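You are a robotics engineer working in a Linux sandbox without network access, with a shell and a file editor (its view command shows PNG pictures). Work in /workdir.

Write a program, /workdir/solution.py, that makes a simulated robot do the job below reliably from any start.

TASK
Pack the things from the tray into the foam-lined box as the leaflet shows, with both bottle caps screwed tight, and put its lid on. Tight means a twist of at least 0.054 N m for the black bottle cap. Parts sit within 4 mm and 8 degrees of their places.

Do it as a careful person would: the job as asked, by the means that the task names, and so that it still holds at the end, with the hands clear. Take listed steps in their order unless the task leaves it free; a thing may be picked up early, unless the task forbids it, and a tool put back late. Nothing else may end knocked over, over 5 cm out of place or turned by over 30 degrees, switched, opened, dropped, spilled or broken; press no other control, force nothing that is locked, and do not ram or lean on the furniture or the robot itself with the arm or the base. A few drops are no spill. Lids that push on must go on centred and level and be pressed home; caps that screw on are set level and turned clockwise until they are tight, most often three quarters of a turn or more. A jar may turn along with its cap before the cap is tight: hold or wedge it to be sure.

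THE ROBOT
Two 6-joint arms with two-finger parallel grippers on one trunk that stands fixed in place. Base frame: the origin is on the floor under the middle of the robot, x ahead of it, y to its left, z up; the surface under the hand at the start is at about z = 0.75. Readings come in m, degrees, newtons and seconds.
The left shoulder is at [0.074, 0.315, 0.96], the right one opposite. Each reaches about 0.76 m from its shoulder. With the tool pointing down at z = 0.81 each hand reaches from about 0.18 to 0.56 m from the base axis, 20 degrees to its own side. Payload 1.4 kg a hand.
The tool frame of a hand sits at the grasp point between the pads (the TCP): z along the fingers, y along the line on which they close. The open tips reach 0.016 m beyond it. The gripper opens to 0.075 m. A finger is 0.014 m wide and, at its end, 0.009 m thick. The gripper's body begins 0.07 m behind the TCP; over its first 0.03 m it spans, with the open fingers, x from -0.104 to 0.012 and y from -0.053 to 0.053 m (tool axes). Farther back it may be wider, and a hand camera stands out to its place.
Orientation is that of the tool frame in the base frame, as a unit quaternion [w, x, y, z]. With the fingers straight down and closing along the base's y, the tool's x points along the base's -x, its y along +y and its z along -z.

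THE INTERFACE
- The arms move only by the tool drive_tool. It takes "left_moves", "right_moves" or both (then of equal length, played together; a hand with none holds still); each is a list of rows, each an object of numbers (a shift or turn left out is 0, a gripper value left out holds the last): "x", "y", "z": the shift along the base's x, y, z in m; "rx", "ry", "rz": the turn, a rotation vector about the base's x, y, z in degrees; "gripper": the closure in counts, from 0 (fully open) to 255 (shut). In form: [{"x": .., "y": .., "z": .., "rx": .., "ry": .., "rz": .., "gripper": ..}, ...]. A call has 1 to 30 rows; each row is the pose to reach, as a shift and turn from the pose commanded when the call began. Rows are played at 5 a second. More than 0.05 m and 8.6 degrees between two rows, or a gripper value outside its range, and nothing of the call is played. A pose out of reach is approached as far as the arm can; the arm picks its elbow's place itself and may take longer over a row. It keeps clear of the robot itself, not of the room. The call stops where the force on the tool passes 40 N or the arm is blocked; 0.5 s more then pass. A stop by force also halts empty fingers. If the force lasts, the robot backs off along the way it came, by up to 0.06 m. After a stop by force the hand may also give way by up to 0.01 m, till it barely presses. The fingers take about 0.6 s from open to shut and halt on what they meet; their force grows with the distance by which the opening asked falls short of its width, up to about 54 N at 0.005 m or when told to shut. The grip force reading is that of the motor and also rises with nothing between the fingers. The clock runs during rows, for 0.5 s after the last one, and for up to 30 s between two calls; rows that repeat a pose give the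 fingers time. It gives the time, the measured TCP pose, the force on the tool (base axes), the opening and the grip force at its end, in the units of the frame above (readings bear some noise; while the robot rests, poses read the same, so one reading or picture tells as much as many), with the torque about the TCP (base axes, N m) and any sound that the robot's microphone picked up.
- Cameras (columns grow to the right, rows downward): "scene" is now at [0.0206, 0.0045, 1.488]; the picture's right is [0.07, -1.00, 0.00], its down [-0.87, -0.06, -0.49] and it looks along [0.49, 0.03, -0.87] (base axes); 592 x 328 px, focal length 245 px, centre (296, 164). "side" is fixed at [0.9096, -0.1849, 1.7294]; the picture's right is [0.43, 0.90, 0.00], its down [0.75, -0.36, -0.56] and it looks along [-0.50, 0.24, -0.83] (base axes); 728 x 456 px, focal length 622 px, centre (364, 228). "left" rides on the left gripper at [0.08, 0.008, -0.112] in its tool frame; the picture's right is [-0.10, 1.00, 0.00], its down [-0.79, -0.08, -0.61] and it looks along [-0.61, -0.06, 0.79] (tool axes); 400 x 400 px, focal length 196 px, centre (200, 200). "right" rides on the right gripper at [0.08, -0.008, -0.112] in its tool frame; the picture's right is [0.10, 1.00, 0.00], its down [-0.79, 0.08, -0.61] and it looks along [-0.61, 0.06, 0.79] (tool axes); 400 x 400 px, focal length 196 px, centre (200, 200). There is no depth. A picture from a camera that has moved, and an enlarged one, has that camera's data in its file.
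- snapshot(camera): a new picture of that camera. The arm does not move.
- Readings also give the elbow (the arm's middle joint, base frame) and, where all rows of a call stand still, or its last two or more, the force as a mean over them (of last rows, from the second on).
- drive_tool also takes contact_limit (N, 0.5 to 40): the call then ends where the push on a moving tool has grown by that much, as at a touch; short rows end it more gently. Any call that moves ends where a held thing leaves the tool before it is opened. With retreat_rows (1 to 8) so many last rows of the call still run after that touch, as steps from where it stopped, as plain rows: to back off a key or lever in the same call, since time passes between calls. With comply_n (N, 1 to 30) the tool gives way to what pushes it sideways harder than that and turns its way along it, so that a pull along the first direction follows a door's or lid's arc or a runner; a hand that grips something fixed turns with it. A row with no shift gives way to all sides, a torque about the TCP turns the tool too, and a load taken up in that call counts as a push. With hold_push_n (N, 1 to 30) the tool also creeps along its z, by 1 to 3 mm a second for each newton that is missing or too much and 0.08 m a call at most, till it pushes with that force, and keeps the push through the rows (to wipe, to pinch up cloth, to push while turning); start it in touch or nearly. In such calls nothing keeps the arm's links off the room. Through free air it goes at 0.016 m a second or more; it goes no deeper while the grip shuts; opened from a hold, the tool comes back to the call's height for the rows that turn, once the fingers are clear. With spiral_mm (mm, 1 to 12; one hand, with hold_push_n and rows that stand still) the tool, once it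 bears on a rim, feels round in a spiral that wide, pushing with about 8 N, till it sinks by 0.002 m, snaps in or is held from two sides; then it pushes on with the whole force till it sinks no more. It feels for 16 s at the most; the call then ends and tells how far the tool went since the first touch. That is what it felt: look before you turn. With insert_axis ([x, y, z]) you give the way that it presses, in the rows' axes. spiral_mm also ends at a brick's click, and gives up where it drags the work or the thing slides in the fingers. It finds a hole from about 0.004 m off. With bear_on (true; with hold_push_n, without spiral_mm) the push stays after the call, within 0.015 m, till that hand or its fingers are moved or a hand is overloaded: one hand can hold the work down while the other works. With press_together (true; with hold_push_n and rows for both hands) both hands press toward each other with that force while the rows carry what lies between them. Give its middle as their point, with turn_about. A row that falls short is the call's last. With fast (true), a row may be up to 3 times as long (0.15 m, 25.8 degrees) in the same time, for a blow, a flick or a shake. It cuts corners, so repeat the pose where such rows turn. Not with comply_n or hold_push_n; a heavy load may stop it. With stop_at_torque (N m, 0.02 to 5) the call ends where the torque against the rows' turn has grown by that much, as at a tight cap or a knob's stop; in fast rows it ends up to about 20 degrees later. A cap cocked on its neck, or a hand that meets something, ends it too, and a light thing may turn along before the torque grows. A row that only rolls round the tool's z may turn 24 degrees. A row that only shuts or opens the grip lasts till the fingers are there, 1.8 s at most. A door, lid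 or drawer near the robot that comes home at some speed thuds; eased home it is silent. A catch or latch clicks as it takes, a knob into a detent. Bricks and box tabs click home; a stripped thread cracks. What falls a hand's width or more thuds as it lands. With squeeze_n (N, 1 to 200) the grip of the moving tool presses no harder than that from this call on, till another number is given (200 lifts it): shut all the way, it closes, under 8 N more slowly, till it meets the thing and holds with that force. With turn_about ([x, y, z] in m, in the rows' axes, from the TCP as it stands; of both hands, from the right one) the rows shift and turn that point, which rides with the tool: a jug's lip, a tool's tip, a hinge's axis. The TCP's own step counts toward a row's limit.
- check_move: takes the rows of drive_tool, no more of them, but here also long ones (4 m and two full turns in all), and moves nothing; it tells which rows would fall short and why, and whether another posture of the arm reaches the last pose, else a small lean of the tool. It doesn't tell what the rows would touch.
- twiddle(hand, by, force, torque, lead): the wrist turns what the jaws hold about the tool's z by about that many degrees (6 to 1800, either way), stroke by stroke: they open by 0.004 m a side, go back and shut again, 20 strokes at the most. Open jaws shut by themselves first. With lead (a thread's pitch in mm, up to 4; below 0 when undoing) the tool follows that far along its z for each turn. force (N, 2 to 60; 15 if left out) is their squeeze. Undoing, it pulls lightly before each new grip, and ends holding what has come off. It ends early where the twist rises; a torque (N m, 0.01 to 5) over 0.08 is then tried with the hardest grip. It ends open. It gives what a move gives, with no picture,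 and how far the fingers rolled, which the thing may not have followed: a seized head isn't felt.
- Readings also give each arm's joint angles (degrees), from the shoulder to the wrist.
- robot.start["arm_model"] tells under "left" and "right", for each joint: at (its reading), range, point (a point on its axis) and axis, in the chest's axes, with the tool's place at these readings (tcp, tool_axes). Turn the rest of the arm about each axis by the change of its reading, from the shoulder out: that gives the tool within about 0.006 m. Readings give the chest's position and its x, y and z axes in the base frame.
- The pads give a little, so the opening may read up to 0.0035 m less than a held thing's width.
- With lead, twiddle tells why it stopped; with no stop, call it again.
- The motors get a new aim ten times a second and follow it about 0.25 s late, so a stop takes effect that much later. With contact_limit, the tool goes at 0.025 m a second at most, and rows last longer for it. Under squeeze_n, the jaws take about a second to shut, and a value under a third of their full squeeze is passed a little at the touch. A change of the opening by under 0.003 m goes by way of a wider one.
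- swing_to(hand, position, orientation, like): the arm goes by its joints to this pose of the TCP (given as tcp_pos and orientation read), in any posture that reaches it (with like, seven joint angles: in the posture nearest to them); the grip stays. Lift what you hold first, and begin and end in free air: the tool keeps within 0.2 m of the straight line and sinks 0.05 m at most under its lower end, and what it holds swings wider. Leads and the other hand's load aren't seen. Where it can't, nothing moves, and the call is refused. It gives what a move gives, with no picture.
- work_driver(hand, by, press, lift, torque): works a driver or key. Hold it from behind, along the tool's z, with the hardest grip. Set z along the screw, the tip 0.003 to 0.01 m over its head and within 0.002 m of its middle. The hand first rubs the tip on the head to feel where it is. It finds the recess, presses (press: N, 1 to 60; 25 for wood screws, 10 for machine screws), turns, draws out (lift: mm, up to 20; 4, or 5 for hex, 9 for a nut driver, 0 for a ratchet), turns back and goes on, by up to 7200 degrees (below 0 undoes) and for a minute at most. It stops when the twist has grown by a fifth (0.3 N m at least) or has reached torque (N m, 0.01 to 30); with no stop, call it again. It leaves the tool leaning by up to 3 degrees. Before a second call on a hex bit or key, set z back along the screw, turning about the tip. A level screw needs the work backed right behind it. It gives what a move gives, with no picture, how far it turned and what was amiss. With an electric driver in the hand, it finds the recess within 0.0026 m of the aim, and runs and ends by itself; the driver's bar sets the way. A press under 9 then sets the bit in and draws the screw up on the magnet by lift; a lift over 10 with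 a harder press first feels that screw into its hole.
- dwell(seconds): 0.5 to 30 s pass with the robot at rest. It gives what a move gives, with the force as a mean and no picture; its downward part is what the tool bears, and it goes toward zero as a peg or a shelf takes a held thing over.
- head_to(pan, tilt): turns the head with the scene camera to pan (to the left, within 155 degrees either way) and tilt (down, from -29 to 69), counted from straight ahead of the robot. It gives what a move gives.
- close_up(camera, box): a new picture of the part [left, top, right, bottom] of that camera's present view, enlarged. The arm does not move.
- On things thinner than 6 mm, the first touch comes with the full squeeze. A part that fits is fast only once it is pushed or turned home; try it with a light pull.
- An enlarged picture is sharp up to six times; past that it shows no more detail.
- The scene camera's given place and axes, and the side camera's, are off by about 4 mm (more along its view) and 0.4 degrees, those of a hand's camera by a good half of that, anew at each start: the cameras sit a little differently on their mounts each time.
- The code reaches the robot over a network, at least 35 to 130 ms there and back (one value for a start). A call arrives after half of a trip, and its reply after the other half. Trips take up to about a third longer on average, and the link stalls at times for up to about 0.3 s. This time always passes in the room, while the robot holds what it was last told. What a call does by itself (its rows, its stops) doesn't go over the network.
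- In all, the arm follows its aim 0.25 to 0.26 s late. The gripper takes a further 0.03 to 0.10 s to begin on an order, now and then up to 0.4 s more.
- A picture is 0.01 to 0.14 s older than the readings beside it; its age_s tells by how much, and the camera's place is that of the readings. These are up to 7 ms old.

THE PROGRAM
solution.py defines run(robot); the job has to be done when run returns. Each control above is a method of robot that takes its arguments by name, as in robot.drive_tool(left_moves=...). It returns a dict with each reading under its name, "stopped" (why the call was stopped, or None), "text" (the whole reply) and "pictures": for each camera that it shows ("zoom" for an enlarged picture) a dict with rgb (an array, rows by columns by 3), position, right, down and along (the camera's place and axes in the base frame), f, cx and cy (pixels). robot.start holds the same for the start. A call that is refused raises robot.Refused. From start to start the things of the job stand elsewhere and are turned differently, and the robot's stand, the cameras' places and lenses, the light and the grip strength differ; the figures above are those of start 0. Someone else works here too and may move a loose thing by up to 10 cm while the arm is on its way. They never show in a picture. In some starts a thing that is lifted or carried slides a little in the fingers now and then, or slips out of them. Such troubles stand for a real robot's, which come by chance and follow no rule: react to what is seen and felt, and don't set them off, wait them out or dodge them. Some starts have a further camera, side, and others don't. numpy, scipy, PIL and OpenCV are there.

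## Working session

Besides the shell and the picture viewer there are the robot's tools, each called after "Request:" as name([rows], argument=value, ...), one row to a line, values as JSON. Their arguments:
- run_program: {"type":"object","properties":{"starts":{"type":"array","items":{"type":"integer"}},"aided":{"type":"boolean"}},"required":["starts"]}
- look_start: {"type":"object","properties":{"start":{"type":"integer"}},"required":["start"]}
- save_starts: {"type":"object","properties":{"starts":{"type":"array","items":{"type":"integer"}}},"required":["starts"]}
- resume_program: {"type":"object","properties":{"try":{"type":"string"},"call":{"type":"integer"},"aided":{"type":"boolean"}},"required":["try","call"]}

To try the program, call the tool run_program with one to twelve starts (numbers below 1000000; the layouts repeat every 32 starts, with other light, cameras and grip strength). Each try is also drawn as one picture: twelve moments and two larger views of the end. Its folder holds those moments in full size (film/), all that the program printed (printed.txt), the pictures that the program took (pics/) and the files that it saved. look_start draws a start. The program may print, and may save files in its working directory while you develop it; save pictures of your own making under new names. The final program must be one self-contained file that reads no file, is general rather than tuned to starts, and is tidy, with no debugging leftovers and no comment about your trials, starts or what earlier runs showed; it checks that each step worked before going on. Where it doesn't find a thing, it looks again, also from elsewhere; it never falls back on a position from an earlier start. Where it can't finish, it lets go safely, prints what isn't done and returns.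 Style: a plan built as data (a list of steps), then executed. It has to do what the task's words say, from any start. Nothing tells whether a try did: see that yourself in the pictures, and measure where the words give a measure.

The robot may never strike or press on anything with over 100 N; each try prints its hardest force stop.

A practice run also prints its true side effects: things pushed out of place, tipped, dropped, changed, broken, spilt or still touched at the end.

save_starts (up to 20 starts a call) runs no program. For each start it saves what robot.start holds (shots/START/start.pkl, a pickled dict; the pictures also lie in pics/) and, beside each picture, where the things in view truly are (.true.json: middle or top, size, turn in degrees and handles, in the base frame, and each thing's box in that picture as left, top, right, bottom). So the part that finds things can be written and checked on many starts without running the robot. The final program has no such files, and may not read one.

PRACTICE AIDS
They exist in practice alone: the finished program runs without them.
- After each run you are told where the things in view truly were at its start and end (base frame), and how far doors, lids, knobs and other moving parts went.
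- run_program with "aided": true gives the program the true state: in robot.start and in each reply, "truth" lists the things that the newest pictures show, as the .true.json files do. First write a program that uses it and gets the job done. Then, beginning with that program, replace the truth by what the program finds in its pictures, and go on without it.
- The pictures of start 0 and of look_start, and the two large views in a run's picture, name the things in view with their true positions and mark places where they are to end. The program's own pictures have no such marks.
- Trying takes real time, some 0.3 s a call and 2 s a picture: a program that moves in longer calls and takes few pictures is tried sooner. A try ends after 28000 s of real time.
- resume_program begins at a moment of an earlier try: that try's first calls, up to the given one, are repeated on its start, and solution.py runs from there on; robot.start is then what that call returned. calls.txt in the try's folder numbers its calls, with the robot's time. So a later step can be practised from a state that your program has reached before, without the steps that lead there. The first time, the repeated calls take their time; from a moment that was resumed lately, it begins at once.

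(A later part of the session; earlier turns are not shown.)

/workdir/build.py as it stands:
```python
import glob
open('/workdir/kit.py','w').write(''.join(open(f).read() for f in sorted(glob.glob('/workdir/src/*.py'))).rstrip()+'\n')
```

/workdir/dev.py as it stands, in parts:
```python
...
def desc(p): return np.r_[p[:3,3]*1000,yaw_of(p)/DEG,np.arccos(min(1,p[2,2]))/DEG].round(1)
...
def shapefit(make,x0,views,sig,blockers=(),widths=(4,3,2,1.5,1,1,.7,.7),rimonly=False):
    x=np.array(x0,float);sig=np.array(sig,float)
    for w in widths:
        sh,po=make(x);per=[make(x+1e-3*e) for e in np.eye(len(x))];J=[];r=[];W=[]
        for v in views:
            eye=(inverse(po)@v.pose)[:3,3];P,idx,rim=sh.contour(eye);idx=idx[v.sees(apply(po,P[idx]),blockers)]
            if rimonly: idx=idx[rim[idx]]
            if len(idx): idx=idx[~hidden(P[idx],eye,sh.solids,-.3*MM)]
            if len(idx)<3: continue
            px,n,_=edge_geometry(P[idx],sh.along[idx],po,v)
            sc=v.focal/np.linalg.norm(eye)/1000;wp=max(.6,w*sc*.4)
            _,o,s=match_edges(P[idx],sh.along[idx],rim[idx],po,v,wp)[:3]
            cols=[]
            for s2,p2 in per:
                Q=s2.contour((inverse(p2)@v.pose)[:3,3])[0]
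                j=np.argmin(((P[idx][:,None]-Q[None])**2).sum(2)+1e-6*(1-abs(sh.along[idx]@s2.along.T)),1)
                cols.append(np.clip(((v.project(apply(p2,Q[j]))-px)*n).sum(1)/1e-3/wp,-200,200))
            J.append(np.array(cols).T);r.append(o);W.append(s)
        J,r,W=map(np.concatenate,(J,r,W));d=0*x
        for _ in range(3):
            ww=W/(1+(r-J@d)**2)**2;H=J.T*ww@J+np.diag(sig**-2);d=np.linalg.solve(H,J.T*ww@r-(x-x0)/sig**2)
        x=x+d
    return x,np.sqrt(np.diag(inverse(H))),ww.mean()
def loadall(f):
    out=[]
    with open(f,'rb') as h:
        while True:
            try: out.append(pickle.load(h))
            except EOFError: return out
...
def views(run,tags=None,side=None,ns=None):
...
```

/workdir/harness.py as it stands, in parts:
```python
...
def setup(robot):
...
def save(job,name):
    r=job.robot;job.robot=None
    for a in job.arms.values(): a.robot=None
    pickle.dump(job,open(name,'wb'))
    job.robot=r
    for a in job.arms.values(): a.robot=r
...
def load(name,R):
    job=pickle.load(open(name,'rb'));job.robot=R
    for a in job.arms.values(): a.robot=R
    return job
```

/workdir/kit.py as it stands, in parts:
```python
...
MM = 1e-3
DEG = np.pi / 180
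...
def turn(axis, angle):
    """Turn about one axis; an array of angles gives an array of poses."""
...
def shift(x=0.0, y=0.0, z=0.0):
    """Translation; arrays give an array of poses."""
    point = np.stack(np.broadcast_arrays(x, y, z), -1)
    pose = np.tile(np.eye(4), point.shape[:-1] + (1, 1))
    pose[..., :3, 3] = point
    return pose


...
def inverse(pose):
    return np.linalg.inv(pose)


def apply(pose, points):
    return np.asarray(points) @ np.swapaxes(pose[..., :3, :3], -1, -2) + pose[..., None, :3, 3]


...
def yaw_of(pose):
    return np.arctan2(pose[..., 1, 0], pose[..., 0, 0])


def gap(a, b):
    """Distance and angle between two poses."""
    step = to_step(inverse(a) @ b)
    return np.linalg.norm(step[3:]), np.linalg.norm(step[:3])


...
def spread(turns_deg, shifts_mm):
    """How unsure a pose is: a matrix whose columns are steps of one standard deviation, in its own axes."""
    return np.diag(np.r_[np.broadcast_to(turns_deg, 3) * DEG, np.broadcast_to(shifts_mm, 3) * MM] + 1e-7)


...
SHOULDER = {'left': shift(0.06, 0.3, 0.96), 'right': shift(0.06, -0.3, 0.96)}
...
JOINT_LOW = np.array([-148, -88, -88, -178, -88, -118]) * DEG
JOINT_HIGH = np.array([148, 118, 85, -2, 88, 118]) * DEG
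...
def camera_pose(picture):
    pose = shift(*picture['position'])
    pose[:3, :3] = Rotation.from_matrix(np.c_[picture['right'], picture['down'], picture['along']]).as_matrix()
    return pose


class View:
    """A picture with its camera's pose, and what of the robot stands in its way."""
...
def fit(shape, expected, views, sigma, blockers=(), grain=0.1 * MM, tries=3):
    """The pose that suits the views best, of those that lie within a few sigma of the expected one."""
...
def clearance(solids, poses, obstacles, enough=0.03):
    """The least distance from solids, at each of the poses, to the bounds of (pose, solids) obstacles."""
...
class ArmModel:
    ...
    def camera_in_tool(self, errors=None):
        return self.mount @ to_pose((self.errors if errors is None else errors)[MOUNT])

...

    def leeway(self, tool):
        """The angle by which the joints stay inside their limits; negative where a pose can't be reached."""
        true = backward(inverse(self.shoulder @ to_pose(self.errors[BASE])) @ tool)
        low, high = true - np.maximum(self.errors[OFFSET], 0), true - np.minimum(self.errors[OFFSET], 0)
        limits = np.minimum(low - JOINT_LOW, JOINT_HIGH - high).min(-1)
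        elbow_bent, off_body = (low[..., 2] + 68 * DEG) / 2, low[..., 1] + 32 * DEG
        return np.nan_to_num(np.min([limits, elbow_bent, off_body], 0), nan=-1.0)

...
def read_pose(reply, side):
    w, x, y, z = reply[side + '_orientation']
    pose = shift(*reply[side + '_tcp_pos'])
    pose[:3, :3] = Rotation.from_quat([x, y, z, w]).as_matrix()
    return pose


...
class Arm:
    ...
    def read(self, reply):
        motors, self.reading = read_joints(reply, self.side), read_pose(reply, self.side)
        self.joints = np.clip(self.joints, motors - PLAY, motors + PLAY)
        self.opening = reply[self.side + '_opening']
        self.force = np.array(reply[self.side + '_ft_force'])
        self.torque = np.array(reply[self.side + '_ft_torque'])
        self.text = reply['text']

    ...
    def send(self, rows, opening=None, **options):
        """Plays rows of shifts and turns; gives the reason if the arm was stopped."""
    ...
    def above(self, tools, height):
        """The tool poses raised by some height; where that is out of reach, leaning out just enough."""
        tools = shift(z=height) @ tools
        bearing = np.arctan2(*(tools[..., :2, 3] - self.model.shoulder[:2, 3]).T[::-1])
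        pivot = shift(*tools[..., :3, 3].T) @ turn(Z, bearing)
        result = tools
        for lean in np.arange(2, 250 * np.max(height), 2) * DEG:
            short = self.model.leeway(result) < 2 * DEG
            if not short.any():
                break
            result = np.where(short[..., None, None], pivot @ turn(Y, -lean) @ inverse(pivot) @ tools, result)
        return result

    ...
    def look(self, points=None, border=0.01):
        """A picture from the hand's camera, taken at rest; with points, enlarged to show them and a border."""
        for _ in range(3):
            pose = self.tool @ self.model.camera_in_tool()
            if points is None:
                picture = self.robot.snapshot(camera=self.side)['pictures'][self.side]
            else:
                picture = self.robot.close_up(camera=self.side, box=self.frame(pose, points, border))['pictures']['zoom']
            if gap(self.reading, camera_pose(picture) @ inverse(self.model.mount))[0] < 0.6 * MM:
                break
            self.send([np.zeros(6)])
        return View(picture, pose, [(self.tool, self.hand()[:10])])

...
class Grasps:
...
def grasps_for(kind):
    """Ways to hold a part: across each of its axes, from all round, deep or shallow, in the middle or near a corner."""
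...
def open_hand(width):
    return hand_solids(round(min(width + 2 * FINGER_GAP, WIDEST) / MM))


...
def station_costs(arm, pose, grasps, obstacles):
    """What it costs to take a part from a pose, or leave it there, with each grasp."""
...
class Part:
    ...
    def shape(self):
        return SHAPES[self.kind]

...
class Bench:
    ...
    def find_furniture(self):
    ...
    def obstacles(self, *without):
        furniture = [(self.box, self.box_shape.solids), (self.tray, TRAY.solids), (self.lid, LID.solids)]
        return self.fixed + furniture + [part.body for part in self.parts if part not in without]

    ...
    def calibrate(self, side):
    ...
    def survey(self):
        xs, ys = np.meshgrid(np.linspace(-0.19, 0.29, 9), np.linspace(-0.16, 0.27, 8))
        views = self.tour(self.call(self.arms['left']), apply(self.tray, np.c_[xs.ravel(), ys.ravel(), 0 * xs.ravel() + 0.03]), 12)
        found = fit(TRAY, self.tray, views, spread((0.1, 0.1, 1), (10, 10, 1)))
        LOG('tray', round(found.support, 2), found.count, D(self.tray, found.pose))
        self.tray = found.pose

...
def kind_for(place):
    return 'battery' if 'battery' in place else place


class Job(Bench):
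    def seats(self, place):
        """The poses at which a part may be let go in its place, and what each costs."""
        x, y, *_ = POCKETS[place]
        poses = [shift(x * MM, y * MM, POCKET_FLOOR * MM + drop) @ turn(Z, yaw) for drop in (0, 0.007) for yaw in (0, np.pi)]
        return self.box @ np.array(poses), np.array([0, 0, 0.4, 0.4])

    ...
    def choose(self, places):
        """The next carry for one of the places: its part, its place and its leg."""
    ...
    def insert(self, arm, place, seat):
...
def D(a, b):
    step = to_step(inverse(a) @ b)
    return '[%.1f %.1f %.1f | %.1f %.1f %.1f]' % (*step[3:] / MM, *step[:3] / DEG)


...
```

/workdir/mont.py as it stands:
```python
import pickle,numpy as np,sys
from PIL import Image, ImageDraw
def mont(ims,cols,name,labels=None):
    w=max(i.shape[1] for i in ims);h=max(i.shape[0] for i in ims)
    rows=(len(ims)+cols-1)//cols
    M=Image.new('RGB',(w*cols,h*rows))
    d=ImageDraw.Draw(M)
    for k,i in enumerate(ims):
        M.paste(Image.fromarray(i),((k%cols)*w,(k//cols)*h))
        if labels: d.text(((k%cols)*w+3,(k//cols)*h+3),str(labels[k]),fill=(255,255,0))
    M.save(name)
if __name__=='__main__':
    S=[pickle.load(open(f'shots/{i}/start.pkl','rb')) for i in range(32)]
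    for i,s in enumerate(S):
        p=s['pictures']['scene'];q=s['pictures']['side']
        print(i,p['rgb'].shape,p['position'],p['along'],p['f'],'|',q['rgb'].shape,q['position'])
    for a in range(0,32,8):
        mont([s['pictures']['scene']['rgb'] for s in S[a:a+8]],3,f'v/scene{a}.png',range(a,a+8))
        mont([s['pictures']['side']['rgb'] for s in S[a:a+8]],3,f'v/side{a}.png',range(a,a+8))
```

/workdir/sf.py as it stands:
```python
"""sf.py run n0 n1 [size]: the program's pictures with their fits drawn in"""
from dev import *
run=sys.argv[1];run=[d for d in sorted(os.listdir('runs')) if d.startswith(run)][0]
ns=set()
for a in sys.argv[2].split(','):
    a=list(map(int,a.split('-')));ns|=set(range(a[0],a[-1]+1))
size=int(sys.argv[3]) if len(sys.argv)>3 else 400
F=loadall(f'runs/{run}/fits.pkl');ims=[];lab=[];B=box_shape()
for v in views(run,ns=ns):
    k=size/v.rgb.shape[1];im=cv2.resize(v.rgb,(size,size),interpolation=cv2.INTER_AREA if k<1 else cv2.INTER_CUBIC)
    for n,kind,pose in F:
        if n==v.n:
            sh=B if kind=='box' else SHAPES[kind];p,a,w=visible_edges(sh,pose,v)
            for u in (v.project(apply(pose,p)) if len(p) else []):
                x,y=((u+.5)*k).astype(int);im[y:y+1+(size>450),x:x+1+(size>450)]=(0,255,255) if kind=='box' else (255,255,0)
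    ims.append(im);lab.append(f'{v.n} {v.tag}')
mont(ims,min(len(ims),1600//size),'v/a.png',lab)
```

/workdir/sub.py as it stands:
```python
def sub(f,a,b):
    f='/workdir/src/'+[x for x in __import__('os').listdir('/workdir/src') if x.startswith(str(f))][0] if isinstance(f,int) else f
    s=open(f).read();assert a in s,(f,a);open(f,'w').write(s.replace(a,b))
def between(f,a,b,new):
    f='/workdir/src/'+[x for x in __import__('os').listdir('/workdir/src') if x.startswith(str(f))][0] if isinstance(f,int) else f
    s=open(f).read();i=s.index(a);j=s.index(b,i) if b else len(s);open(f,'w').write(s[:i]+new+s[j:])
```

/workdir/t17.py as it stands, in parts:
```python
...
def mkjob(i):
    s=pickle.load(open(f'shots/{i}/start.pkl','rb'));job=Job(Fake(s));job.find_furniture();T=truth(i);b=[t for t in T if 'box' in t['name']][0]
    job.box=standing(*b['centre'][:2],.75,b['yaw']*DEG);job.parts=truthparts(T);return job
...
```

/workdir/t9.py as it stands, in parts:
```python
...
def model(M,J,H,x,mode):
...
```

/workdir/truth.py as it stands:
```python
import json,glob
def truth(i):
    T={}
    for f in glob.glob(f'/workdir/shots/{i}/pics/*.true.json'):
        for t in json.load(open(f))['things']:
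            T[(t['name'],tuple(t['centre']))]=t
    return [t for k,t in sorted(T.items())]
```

View /workdir/v/a.png

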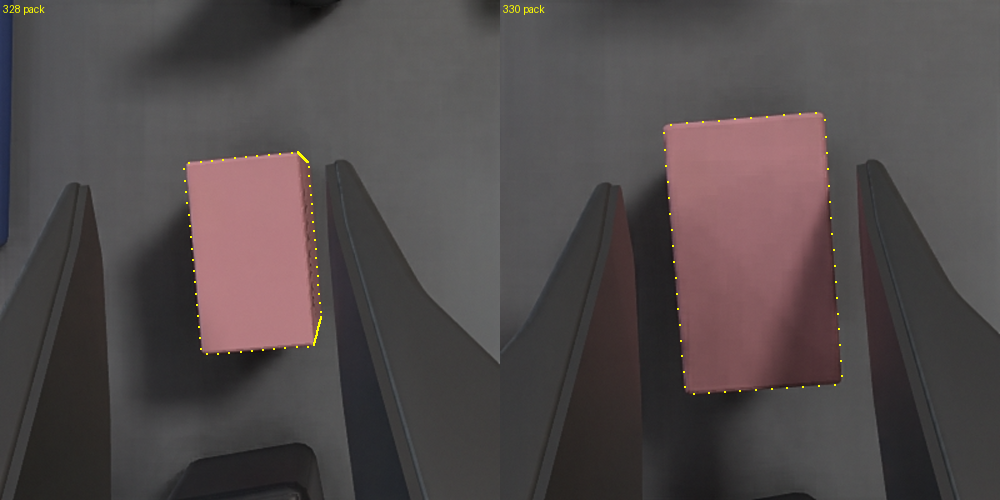

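View /workdir/v/b.png

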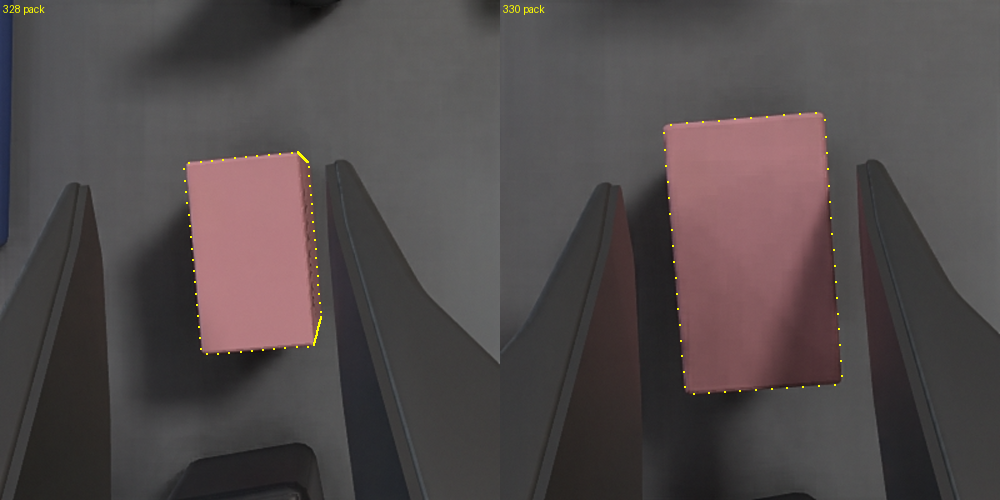

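```bash
cd /workdir; for s in 2 4 5 17; do ls runs/015_start$s/pics/*.png | wc -l; done; ls runs/015_start4/pics | tail -4; ls runs/015_start4; du -sh runs; df -h /workdir | tail -1; python - <<'E'
from dev import *
import harness
job=harness.load('runs/015_start5/job1.pkl',None)
V=loadall('runs/015_start5/views.pkl');F=loadall('runs/015_start5/fits.pkl')
soap=[p for p in job.parts if p.kind=='soap'][0];ad=[p for p in job.parts if p.kind=='adaptor'][0]
part,place,leg=job.choose(['soap'])
for pose in (soap.pose,F[-1][2]):
  t=pose@leg.grasp
  print([round(clearance([s],t,[ad.body])[0]*1e3,1) for s in open_hand(leg.width)])
print(desc(ad.pose),desc(soap.pose),desc(F[-1][2]))
vs=views('015_start5',tags=['survey'])
for p in job.parts:
    if not p.place:
        f=fit(p.shape,p.pose,vs,spread((.1,.1,3),(3,3,1)),job.obstacles(p));print(p.kind,round(f.support,2),D(p.pose,f.pose))
        if p is ad: print([round(clearance([s],t,[(f.pose,ad.shape.solids)])[0]*1e3,1) for s in open_hand(leg.width)])
E
```

```text
126
153
125
193
455_zoom.json
455_zoom.png
457_zoom.json
457_zoom.png
calls.txt
film
film.png
fits.pkl
job0.pkl
job1.pkl
log.txt
pics
printed.txt
rec.pkl
solution.py
truth.pkl
views.pkl
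521M	runs
/dev/vda        252G  2.2G   80G   3% /
[np.float64(30.0), np.float64(30.0), np.float64(10.1), np.float64(8.0), np.float64(-8.9), np.float64(5.2), np.float64(-6.6), np.float64(1.7), np.float64(-6.2), np.float64(13.8), np.float64(30.0), np.float64(30.0)]
[np.float64(30.0), np.float64(30.0), np.float64(11.3), np.float64(8.9), np.float64(-7.4), np.float64(3.7), np.float64(-5.2), np.float64(0.1), np.float64(-0.9), np.float64(12.8), np.float64(30.0), np.float64(30.0)]
[597.1 222.4 754.  102.3   0. ] [600.5 147.4 754.  -83.7   0. ] [602.  146.6 753.3 -83.8   0.1]Traceback (most recent call last):
  File "<stdin>", line 11, in <module>
  File "/workdir/dev.py", line 70, in views
    v=View(dict(rgb=np.array(Image.open(F[d['n']]).convert('RGB')),f=d['f'],cx=d['c'][0]+.5,cy=d['c'][1]+.5),d['pose'],[(d['tool'],hand_solids(round(d['opening']/MM))[:10])])
                                        ~^^^^^^^^
KeyError: 109
```

```bash
cd /workdir; python - <<'E'
from dev import *
import harness
for run in ('015_start2','015_start4','015_start5','015_start17'):
    rec=loadall(f'runs/{run}/rec.pkl');s0=rec[0][3];mount={s:inverse(read_pose(s0,s))@camera_pose(s0['pictures'][s]) for s in SHOULDER};last=s0;G={'left':[],'right':[]}
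    for n,name,k,r in rec[1:]:
        if 't' in r and 'left_tcp_pos' in r: last=r
        elif k.get('camera') in SHOULDER:
            s=k['camera'];p=list(r['pictures'].values())[0]
            G[s].append((gap(read_pose(last,s),camera_pose(p)@inverse(mount[s]))[0]*1e3,gap(read_pose(last,s)@mount[s],camera_pose(p))[0]*1e3))
    for s in G: print(run,s,np.percentile(G[s],[10,50,75,90,97,100],axis=0).T.round(2).tolist())
print(s0['pictures']['left'],s0['left_orientation'])
job=harness.load('runs/015_start5/job1.pkl',None)
soap=[p for p in job.parts if p.kind=='soap'][0];ad=[p for p in job.parts if p.kind=='adaptor'][0]
part,place,leg=job.choose(['soap']);print(part.kind,place,leg.grasp,leg.width)
t=soap.pose@leg.grasp
print(clearance(open_hand(leg.width),t,[ad.body]),clearance(open_hand(leg.width),t,job.obstacles(soap),.009), station_costs(leg.arm,soap.pose,Grasps(leg.grasp[None],np.array([leg.width]),np.zeros(1)),job.obstacles(soap)))
E
```

```text
015_start2 left [[0.32, 0.65, 0.8, 0.93, 1.08, 5.71], [0.34, 0.65, 0.82, 0.87, 0.95, 4.71]]
015_start2 right [[0.34, 0.66, 0.95, 1.24, 1.34, 1.38], [0.38, 0.73, 0.95, 1.36, 1.46, 1.75]]
015_start4 left [[0.29, 0.63, 0.7, 0.84, 1.04, 2.87], [0.27, 0.54, 0.68, 0.82, 1.04, 2.11]]
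015_start4 right [[0.68, 1.14, 1.39, 1.61, 2.42, 2.43], [0.71, 1.08, 1.4, 1.56, 2.54, 2.55]]
015_start5 left [[0.24, 0.48, 0.67, 0.76, 0.93, 2.19], [0.26, 0.48, 0.62, 0.84, 0.94, 1.95]]
015_start5 right [[0.43, 1.08, 1.44, 1.74, 1.9, 2.95], [0.54, 1.09, 1.5, 1.8, 2.09, 3.22]]
015_start17 left [[0.43, 0.76, 0.88, 0.99, 1.18, 1.53], [0.45, 0.73, 0.81, 0.96, 1.1, 1.61]]
015_start17 right [[0.78, 0.97, 1.37, 1.93, 2.19, 2.2], [0.66, 1.12, 1.6, 2.06, 2.24, 2.34]]
{'position': array([0.166, 0.487, 1.091]), 'right': array([0.094, 0.996, 0.011]), 'down': array([ 0.787, -0.081,  0.611]), 'along': array([ 0.61 , -0.049, -0.791]), 'f': 195.7, 'cx': 200.0, 'cy': 200.0, 'age_s': 0.038} [0.0, -0.002, 1.0, 0.006]
soap soap [[ 0.866  0.     0.5   -0.003]
 [ 0.    -1.     0.     0.   ]
 [ 0.5    0.    -0.866  0.045]
 [ 0.     0.     0.     1.   ]] 0.02
[-0.009] [-0.009] [inf]
```

```bash
cd /workdir; python - <<'E'
from sub import *
sub(10,"return np.asarray(points) @ np.swapaxes","return np.atleast_2d(points) @ np.swapaxes")
sub(55,"""        for _ in range(3):
            pose = self.tool @ self.model.camera_in_tool()
""","""        for attempt in range(3):
            if attempt:
                self.send([np.zeros(6)])
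            pose = self.tool @ self.model.camera_in_tool()
""")
sub(55,"""[0] < 0.6 * MM:
                break
            self.send([np.zeros(6)])
""","""[0] < 2.2 * MM:
                break
""")
sub(50,'''    def leeway(self, tool):
        """The angle by which the joints stay inside their limits; negative where a pose can't be reached."""''','''    def leeway(self, tool, which=slice(0, 6)):
        """The angle by which the joints stay inside their limits; negative where a pose can't be reached."""''')
sub(50,"limits = np.minimum(low - JOINT_LOW, JOINT_HIGH - high).min(-1)","limits = np.minimum(low - JOINT_LOW, JOINT_HIGH - high)[..., which].min(-1)")
sub(55,"""        for lean in np.arange(2, 250 * np.max(height), 2) * DEG:
            short = self.model.leeway(result) < 2 * DEG
""","""        for lean in np.arange(1, 250 * np.max(height), 1.5) * DEG:
            short = (self.model.leeway(result, slice(1, 4)) < 3 * DEG) & (lean < 250 * DEG * np.asarray(height))
""")
E
python build.py; sed -i 's/ims=\[\];lab=\[\];B=box_shape()/ims=[];lab=[];B=box_shape()/' sf.py
python - <<'E'
import re
s=open('/workdir/dev.py').read()
s=s.replace("            v=View(dict(rgb=np.array(Image.open(F[d['n']])","            v=View(dict(rgb=np.array(Image.open(F.get(d['n']) or F[d['n']-1])")
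open('/workdir/dev.py','w').write(s)
E
(python t17.py $(seq 0 15) > o1.txt &  python t17.py $(seq 16 31) > o2.txt; wait); cat o1.txt o2.txt | cut -c1-330
```

```text
0 13s 18 ssoapL5 lbattL>6 rbattL~>7 rbattL5 tthreL>lid7
1 15s 18 lbattL>6 rbattL>7 rbattR5 tthreL>6
2 33s 23 ssoapL>5 rbattL~>8 rbattR>lid7 !!left battery(take 0 0/free 0 0/askew 250 0/leave 0 0; d 0.62) ccharL~>6 aadapL>7 hheatL~7 rreelL>6 wreelL>7 gtubeL6 tthreL>9 tthreR>lid7
3 24s 24 tbottL~>8 bbottL5 ssoapL~>6 lbattL~>6 lbattR5 rbattL~>7 rbattR5 ccharL>5 rreelL>5 wreelL>4 gtubeL~>6 tthreL>6
4 14s 20 bbottL>5 lbattL~>6 lbattL6 rbattL~>7 rbattR>lid7 ccharL5 rreelR5 tthreL>6
5 30s 23 tbottL>5 ssoapL>6 rbattL~>7 rbattR>lid7 !!left battery(take 0 0/free 0 0/askew 262 1/leave 0 0; d 0.64) aadapL>5 hheatL~>10 rreelL>4 wreelL~>8 tthreR>lid8
6 16s 17 ssoapL>6 !!right battery(take 0 0/free 9 0/askew 0 0/leave 0 0; d 0.49) wreelL~>6 tthreL>lid9
7 15s 20 ssoapL>5 lbattL6 rbattL~>6 rbattR>lid7 hheatL~7 tthreL>lid8 pplasL>6
8 13s 18 lbattL5 rbattL5 hheatL>5 wreelL~>7 tthreL>lid7
9 17s 19 rbattL>lid8 hheatL~>6 wreelL>5 tthreL>7 tthreR5
10 17s 20 ssoapL>6 lbattL6 rbattL>7 rreelL>4 wreelL>6 tthreL>6
11 24s 26 ssoapL>6 lbattL~>6 lbattR5 rbattL~>6 rbattR5 ccharL>7 aadapL>5 hheatL~>7 rreelL>4 wreelL>5 gtubeL>5 tthreL>6 cbudsL>5
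12 10s 17 rbattL>7 tthreL>6
13 15s 20 rbattL~>6 rbattR>lid7 wreelL>5 tthreL>6 pplasL>6
14 12s 17 rbattL~>6 rbattL5 aadapL5 tthreL>6
15 13s 18 tbottL5 bbottL6 rbattL~>7 rbattL5 wtubeL~>5 tthreL>7
16 19s 19 lbattL~>6 rbattL~>6 rbattL5 aadapL5 rreelL5 wreelL~>6 tthreL>lid9
17 9s 16 rbattL5 tthreL>7
18 12s 17 rbattL>lid8 tthreL>6
19 14s 19 bbottR5 lbattL6 rbattL~>7 rbattR>lid7 aadapL5 wreelL~>6 tthreL>lid8
20 19s 22 ssoapL5 lbattL~>7 rbattL~>7 rbattL>lid8 aadapL>5 hheatL>6 wreelL~>8 tthreL>lid8
21 11s 17 bbottL~>8 rbattL5 tthreL>6
22 9s 17 ssoapL>5 rbattL5 tthreL>lid8
23 10s 16 rbattL5 wreelL6 tthreL>6
24 9s 18 lbattL~>6 rbattL~>lid10 rbattR6 tthreL>lid7
25 13s 19 rbattL~>6 rbattR>lid7 wreelL>5 tthreL>7 tthreR5
26 10s 17 rbattL>6 tthreL>6
27 13s 19 ssoapL>6 lbattL6 rbattL~>7 rbattL>7 rbattR5 ccharL5 tthreL>6
28 17s 21 lbattL~>6 rbattL~>6 rbattL5 aadapL>5 hheatL~>7 rreelL>5 tthreL>lid8
29 26s 23 bbottL>6 ssoapL5 lbattL~>6 lbattR5 rbattL~>8 ccharL~>6 aadapL5 rreelL>5 wreelL>5 wtubeL5 tthreL>7 tthreR5 pplasL>6
30 21s 23 tbottL5 lbattL~>9 lbattL6 rbattL~>8 rbattL>11 rbattL>lid8 aadapL>5 hheatL>5 wreelL>6 tthreL>lid8
31 11s 17 bbottL~>7 lbattL6 rbattL>7 rbattR5
```

```bash
cd /workdir; python - <<'E'
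from dev import *
vs=views('015_start4',tags=['survey'])
mont([v.rgb for v in vs],4,'v/a.png',[str(v.n) for v in vs])
E
```

```text
(no output)
```

View /workdir/v/a.png

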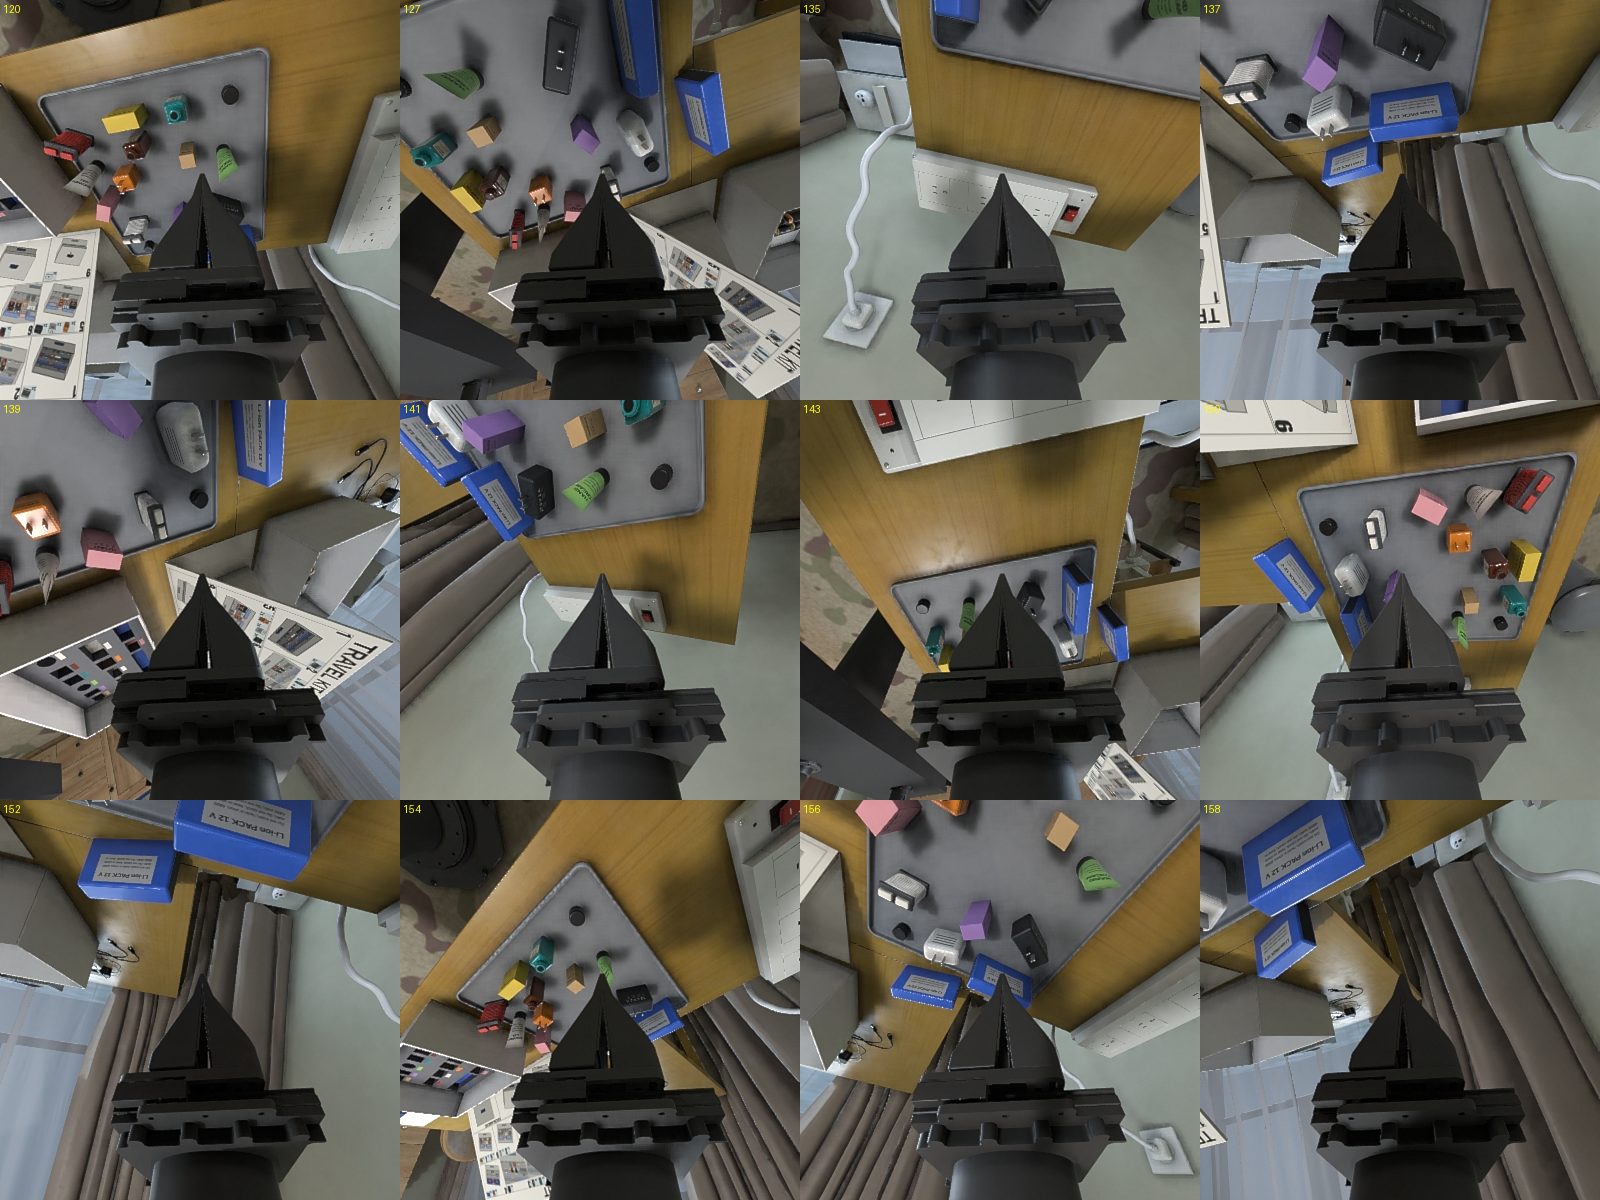

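```bash
cd /workdir; cat > t19.py <<'E'
from t17 import *
def leave(job,place,filled,drops=(0,.007,.012),tilts=(0,)):
    parts=[]
    for f in filled: parts.append(Part(kind_for(f),job.seats(f)[0][0],f))
    job.parts=parts;O=job.obstacles();g=grasps_for(kind_for(place));o=[]
    for d in drops:
      for t in tilts:
        for a in job.arms.values():
            e=shift(z=d)@job.seats(place)[0][0]@turn(X,t*DEG);c=station_costs(a,e,g,O)+g.costs
            o.append('%s%d/%d:%d %.1f'%(a.side[0],d*1e3,t,np.isfinite(c).sum(),c.min()))
    return '  '.join(o)
if __name__=='__main__':
  for i in (2,5,3,11,20,30,29):
    job=mkjob(i);print(i,job.box[:2,3],yaw_of(job.box)/DEG)
    B=['teal bottle','brown bottle']
    for f in ([],['soap'],['right battery'],['soap','right battery']): print('  LB',f,leave(job,'left battery',B+f))
    print('  soap',leave(job,'soap',B+['left battery','right battery']))
    print('  LB tilt',leave(job,'left battery',B,(.012,),(-8,-4,4,8)))
E
python t19.py
```

```text
2 [ 0.477 -0.111] -89.0
  LB [] l0/0:0 inf  r0/0:0 inf  l7/0:0 inf  r7/0:0 inf  l12/0:0 inf  r12/0:1 2.3
  LB ['soap'] l0/0:0 inf  r0/0:0 inf  l7/0:0 inf  r7/0:0 inf  l12/0:0 inf  r12/0:1 2.3
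  LB ['right battery'] l0/0:0 inf  r0/0:0 inf  l7/0:0 inf  r7/0:0 inf  l12/0:0 inf  r12/0:1 2.3
  LB ['soap', 'right battery'] l0/0:0 inf  r0/0:0 inf  l7/0:0 inf  r7/0:0 inf  l12/0:0 inf  r12/0:1 2.3
  soap l0/0:0 inf  r0/0:0 inf  l7/0:0 inf  r7/0:0 inf  l12/0:0 inf  r12/0:1 2.3
  LB tilt l12/-8:0 inf  r12/-8:0 inf  l12/-4:0 inf  r12/-4:0 inf  l12/4:6 1.1  r12/4:22 0.4  l12/8:8 0.2  r12/8:29 0.1
5 [ 0.493 -0.15 ] -95.0
  LB [] l0/0:0 inf  r0/0:0 inf  l7/0:0 inf  r7/0:0 inf  l12/0:0 inf  r12/0:1 2.3
  LB ['soap'] l0/0:0 inf  r0/0:0 inf  l7/0:0 inf  r7/0:0 inf  l12/0:0 inf  r12/0:1 2.3
  LB ['right battery'] l0/0:0 inf  r0/0:0 inf  l7/0:0 inf  r7/0:0 inf  l12/0:0 inf  r12/0:1 2.3
  LB ['soap', 'right battery'] l0/0:0 inf  r0/0:0 inf  l7/0:0 inf  r7/0:0 inf  l12/0:0 inf  r12/0:1 2.3
  soap l0/0:0 inf  r0/0:0 inf  l7/0:0 inf  r7/0:0 inf  l12/0:0 inf  r12/0:1 2.3
  LB tilt l12/-8:0 inf  r12/-8:0 inf  l12/-4:0 inf  r12/-4:0 inf  l12/4:0 inf  r12/4:22 0.5  l12/8:3 0.8  r12/8:29 0.1
3 [ 0.433 -0.152] -90.0
  LB [] l0/0:0 inf  r0/0:0 inf  l7/0:0 inf  r7/0:5 1.2  l12/0:0 inf  r12/0:10 0.4
  LB ['soap'] l0/0:0 inf  r0/0:0 inf  l7/0:0 inf  r7/0:5 1.2  l12/0:0 inf  r12/0:10 0.4
  LB ['right battery'] l0/0:0 inf  r0/0:0 inf  l7/0:0 inf  r7/0:5 1.2  l12/0:0 inf  r12/0:10 0.4
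  LB ['soap', 'right battery'] l0/0:0 inf  r0/0:0 inf  l7/0:0 inf  r7/0:5 1.2  l12/0:0 inf  r12/0:10 0.4
  soap l0/0:0 inf  r0/0:0 inf  l7/0:0 inf  r7/0:0 inf  l12/0:0 inf  r12/0:2 2.3
  LB tilt l12/-8:0 inf  r12/-8:0 inf  l12/-4:0 inf  r12/-4:5 1.5  l12/4:6 0.8  r12/4:30 0.2  l12/8:8 0.2  r12/8:34 0.0
11 [ 0.439 -0.205] 93.0
  LB [] l0/0:0 inf  r0/0:0 inf  l7/0:0 inf  r7/0:6 1.1  l12/0:0 inf  r12/0:13 0.3
  LB ['soap'] l0/0:0 inf  r0/0:0 inf  l7/0:0 inf  r7/0:6 1.1  l12/0:0 inf  r12/0:13 0.3
  LB ['right battery'] l0/0:0 inf  r0/0:0 inf  l7/0:0 inf  r7/0:6 1.1  l12/0:0 inf  r12/0:13 0.3
  LB ['soap', 'right battery'] l0/0:0 inf  r0/0:0 inf  l7/0:0 inf  r7/0:6 1.1  l12/0:0 inf  r12/0:13 0.3
  soap l0/0:0 inf  r0/0:0 inf  l7/0:0 inf  r7/0:0 inf  l12/0:0 inf  r12/0:2 2.3
  LB tilt l12/-8:0 inf  r12/-8:0 inf  l12/-4:0 inf  r12/-4:9 1.4  l12/4:3 2.2  r12/4:38 0.2  l12/8:3 1.3  r12/8:42 0.0
20 [ 0.46  -0.008] -91.0
  LB [] l0/0:0 inf  r0/0:0 inf  l7/0:3 1.1  r7/0:0 inf  l12/0:6 0.3  r12/0:0 inf
  LB ['soap'] l0/0:0 inf  r0/0:0 inf  l7/0:3 1.1  r7/0:0 inf  l12/0:6 0.3  r12/0:0 inf
  LB ['right battery'] l0/0:0 inf  r0/0:0 inf  l7/0:3 1.1  r7/0:0 inf  l12/0:6 0.3  r12/0:0 inf
  LB ['soap', 'right battery'] l0/0:0 inf  r0/0:0 inf  l7/0:3 1.1  r7/0:0 inf  l12/0:6 0.3  r12/0:0 inf
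  soap l0/0:0 inf  r0/0:0 inf  l7/0:0 inf  r7/0:0 inf  l12/0:0 inf  r12/0:0 inf
  LB tilt l12/-8:0 inf  r12/-8:0 inf  l12/-4:0 inf  r12/-4:0 inf  l12/4:16 0.3  r12/4:8 1.2  l12/8:21 0.0  r12/8:12 0.2
30 [ 0.458 -0.047] -92.0
  LB [] l0/0:0 inf  r0/0:0 inf  l7/0:1 3.5  r7/0:0 inf  l12/0:1 3.1  r12/0:1 2.3
  LB ['soap'] l0/0:0 inf  r0/0:0 inf  l7/0:1 3.5  r7/0:0 inf  l12/0:1 3.1  r12/0:1 2.3
  LB ['right battery'] l0/0:0 inf  r0/0:0 inf  l7/0:1 3.5  r7/0:0 inf  l12/0:1 3.1  r12/0:1 2.3
  LB ['soap', 'right battery'] l0/0:0 inf  r0/0:0 inf  l7/0:1 3.5  r7/0:0 inf  l12/0:1 3.1  r12/0:1 2.3
  soap l0/0:0 inf  r0/0:0 inf  l7/0:0 inf  r7/0:0 inf  l12/0:0 inf  r12/0:1 2.6
  LB tilt l12/-8:0 inf  r12/-8:0 inf  l12/-4:0 inf  r12/-4:0 inf  l12/4:16 0.4  r12/4:12 0.8  l12/8:16 0.1  r12/8:15 0.2
29 [ 0.441 -0.084] 95.0
  LB [] l0/0:0 inf  r0/0:0 inf  l7/0:0 inf  r7/0:6 1.1  l12/0:1 2.3  r12/0:12 0.3
  LB ['soap'] l0/0:0 inf  r0/0:0 inf  l7/0:0 inf  r7/0:6 1.1  l12/0:1 2.3  r12/0:12 0.3
  LB ['right battery'] l0/0:0 inf  r0/0:0 inf  l7/0:0 inf  r7/0:6 1.1  l12/0:1 2.3  r12/0:12 0.3
  LB ['soap', 'right battery'] l0/0:0 inf  r0/0:0 inf  l7/0:0 inf  r7/0:6 1.1  l12/0:1 2.3  r12/0:12 0.3
  soap l0/0:0 inf  r0/0:0 inf  l7/0:0 inf  r7/0:0 inf  l12/0:0 inf  r12/0:2 2.3
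  LB tilt l12/-8:0 inf  r12/-8:0 inf  l12/-4:2 3.2  r12/-4:8 1.4  l12/4:11 0.9  r12/4:33 0.2  l12/8:9 0.4  r12/8:35 0.0
```

```bash
cd /workdir; cp solution.py aided.py; cat > solution.py <<'E'
import sys
sys.path.insert(0,'/workdir')
from harness import *
def run(robot):
    R,LOG=setup(robot);T=robot.start['truth'];pickle.dump(T,open('truth.pkl','wb'))
    try:
        job=Job(R);job.find_furniture()
        R.tag='calL';job.calibrate('left');R.tag='survey';job.survey()
        save(job,'job0.pkl')
    except Exception:
        LOG(traceback.format_exc());print(traceback.format_exc()[-300:])
E
```

```text
(no output)
```

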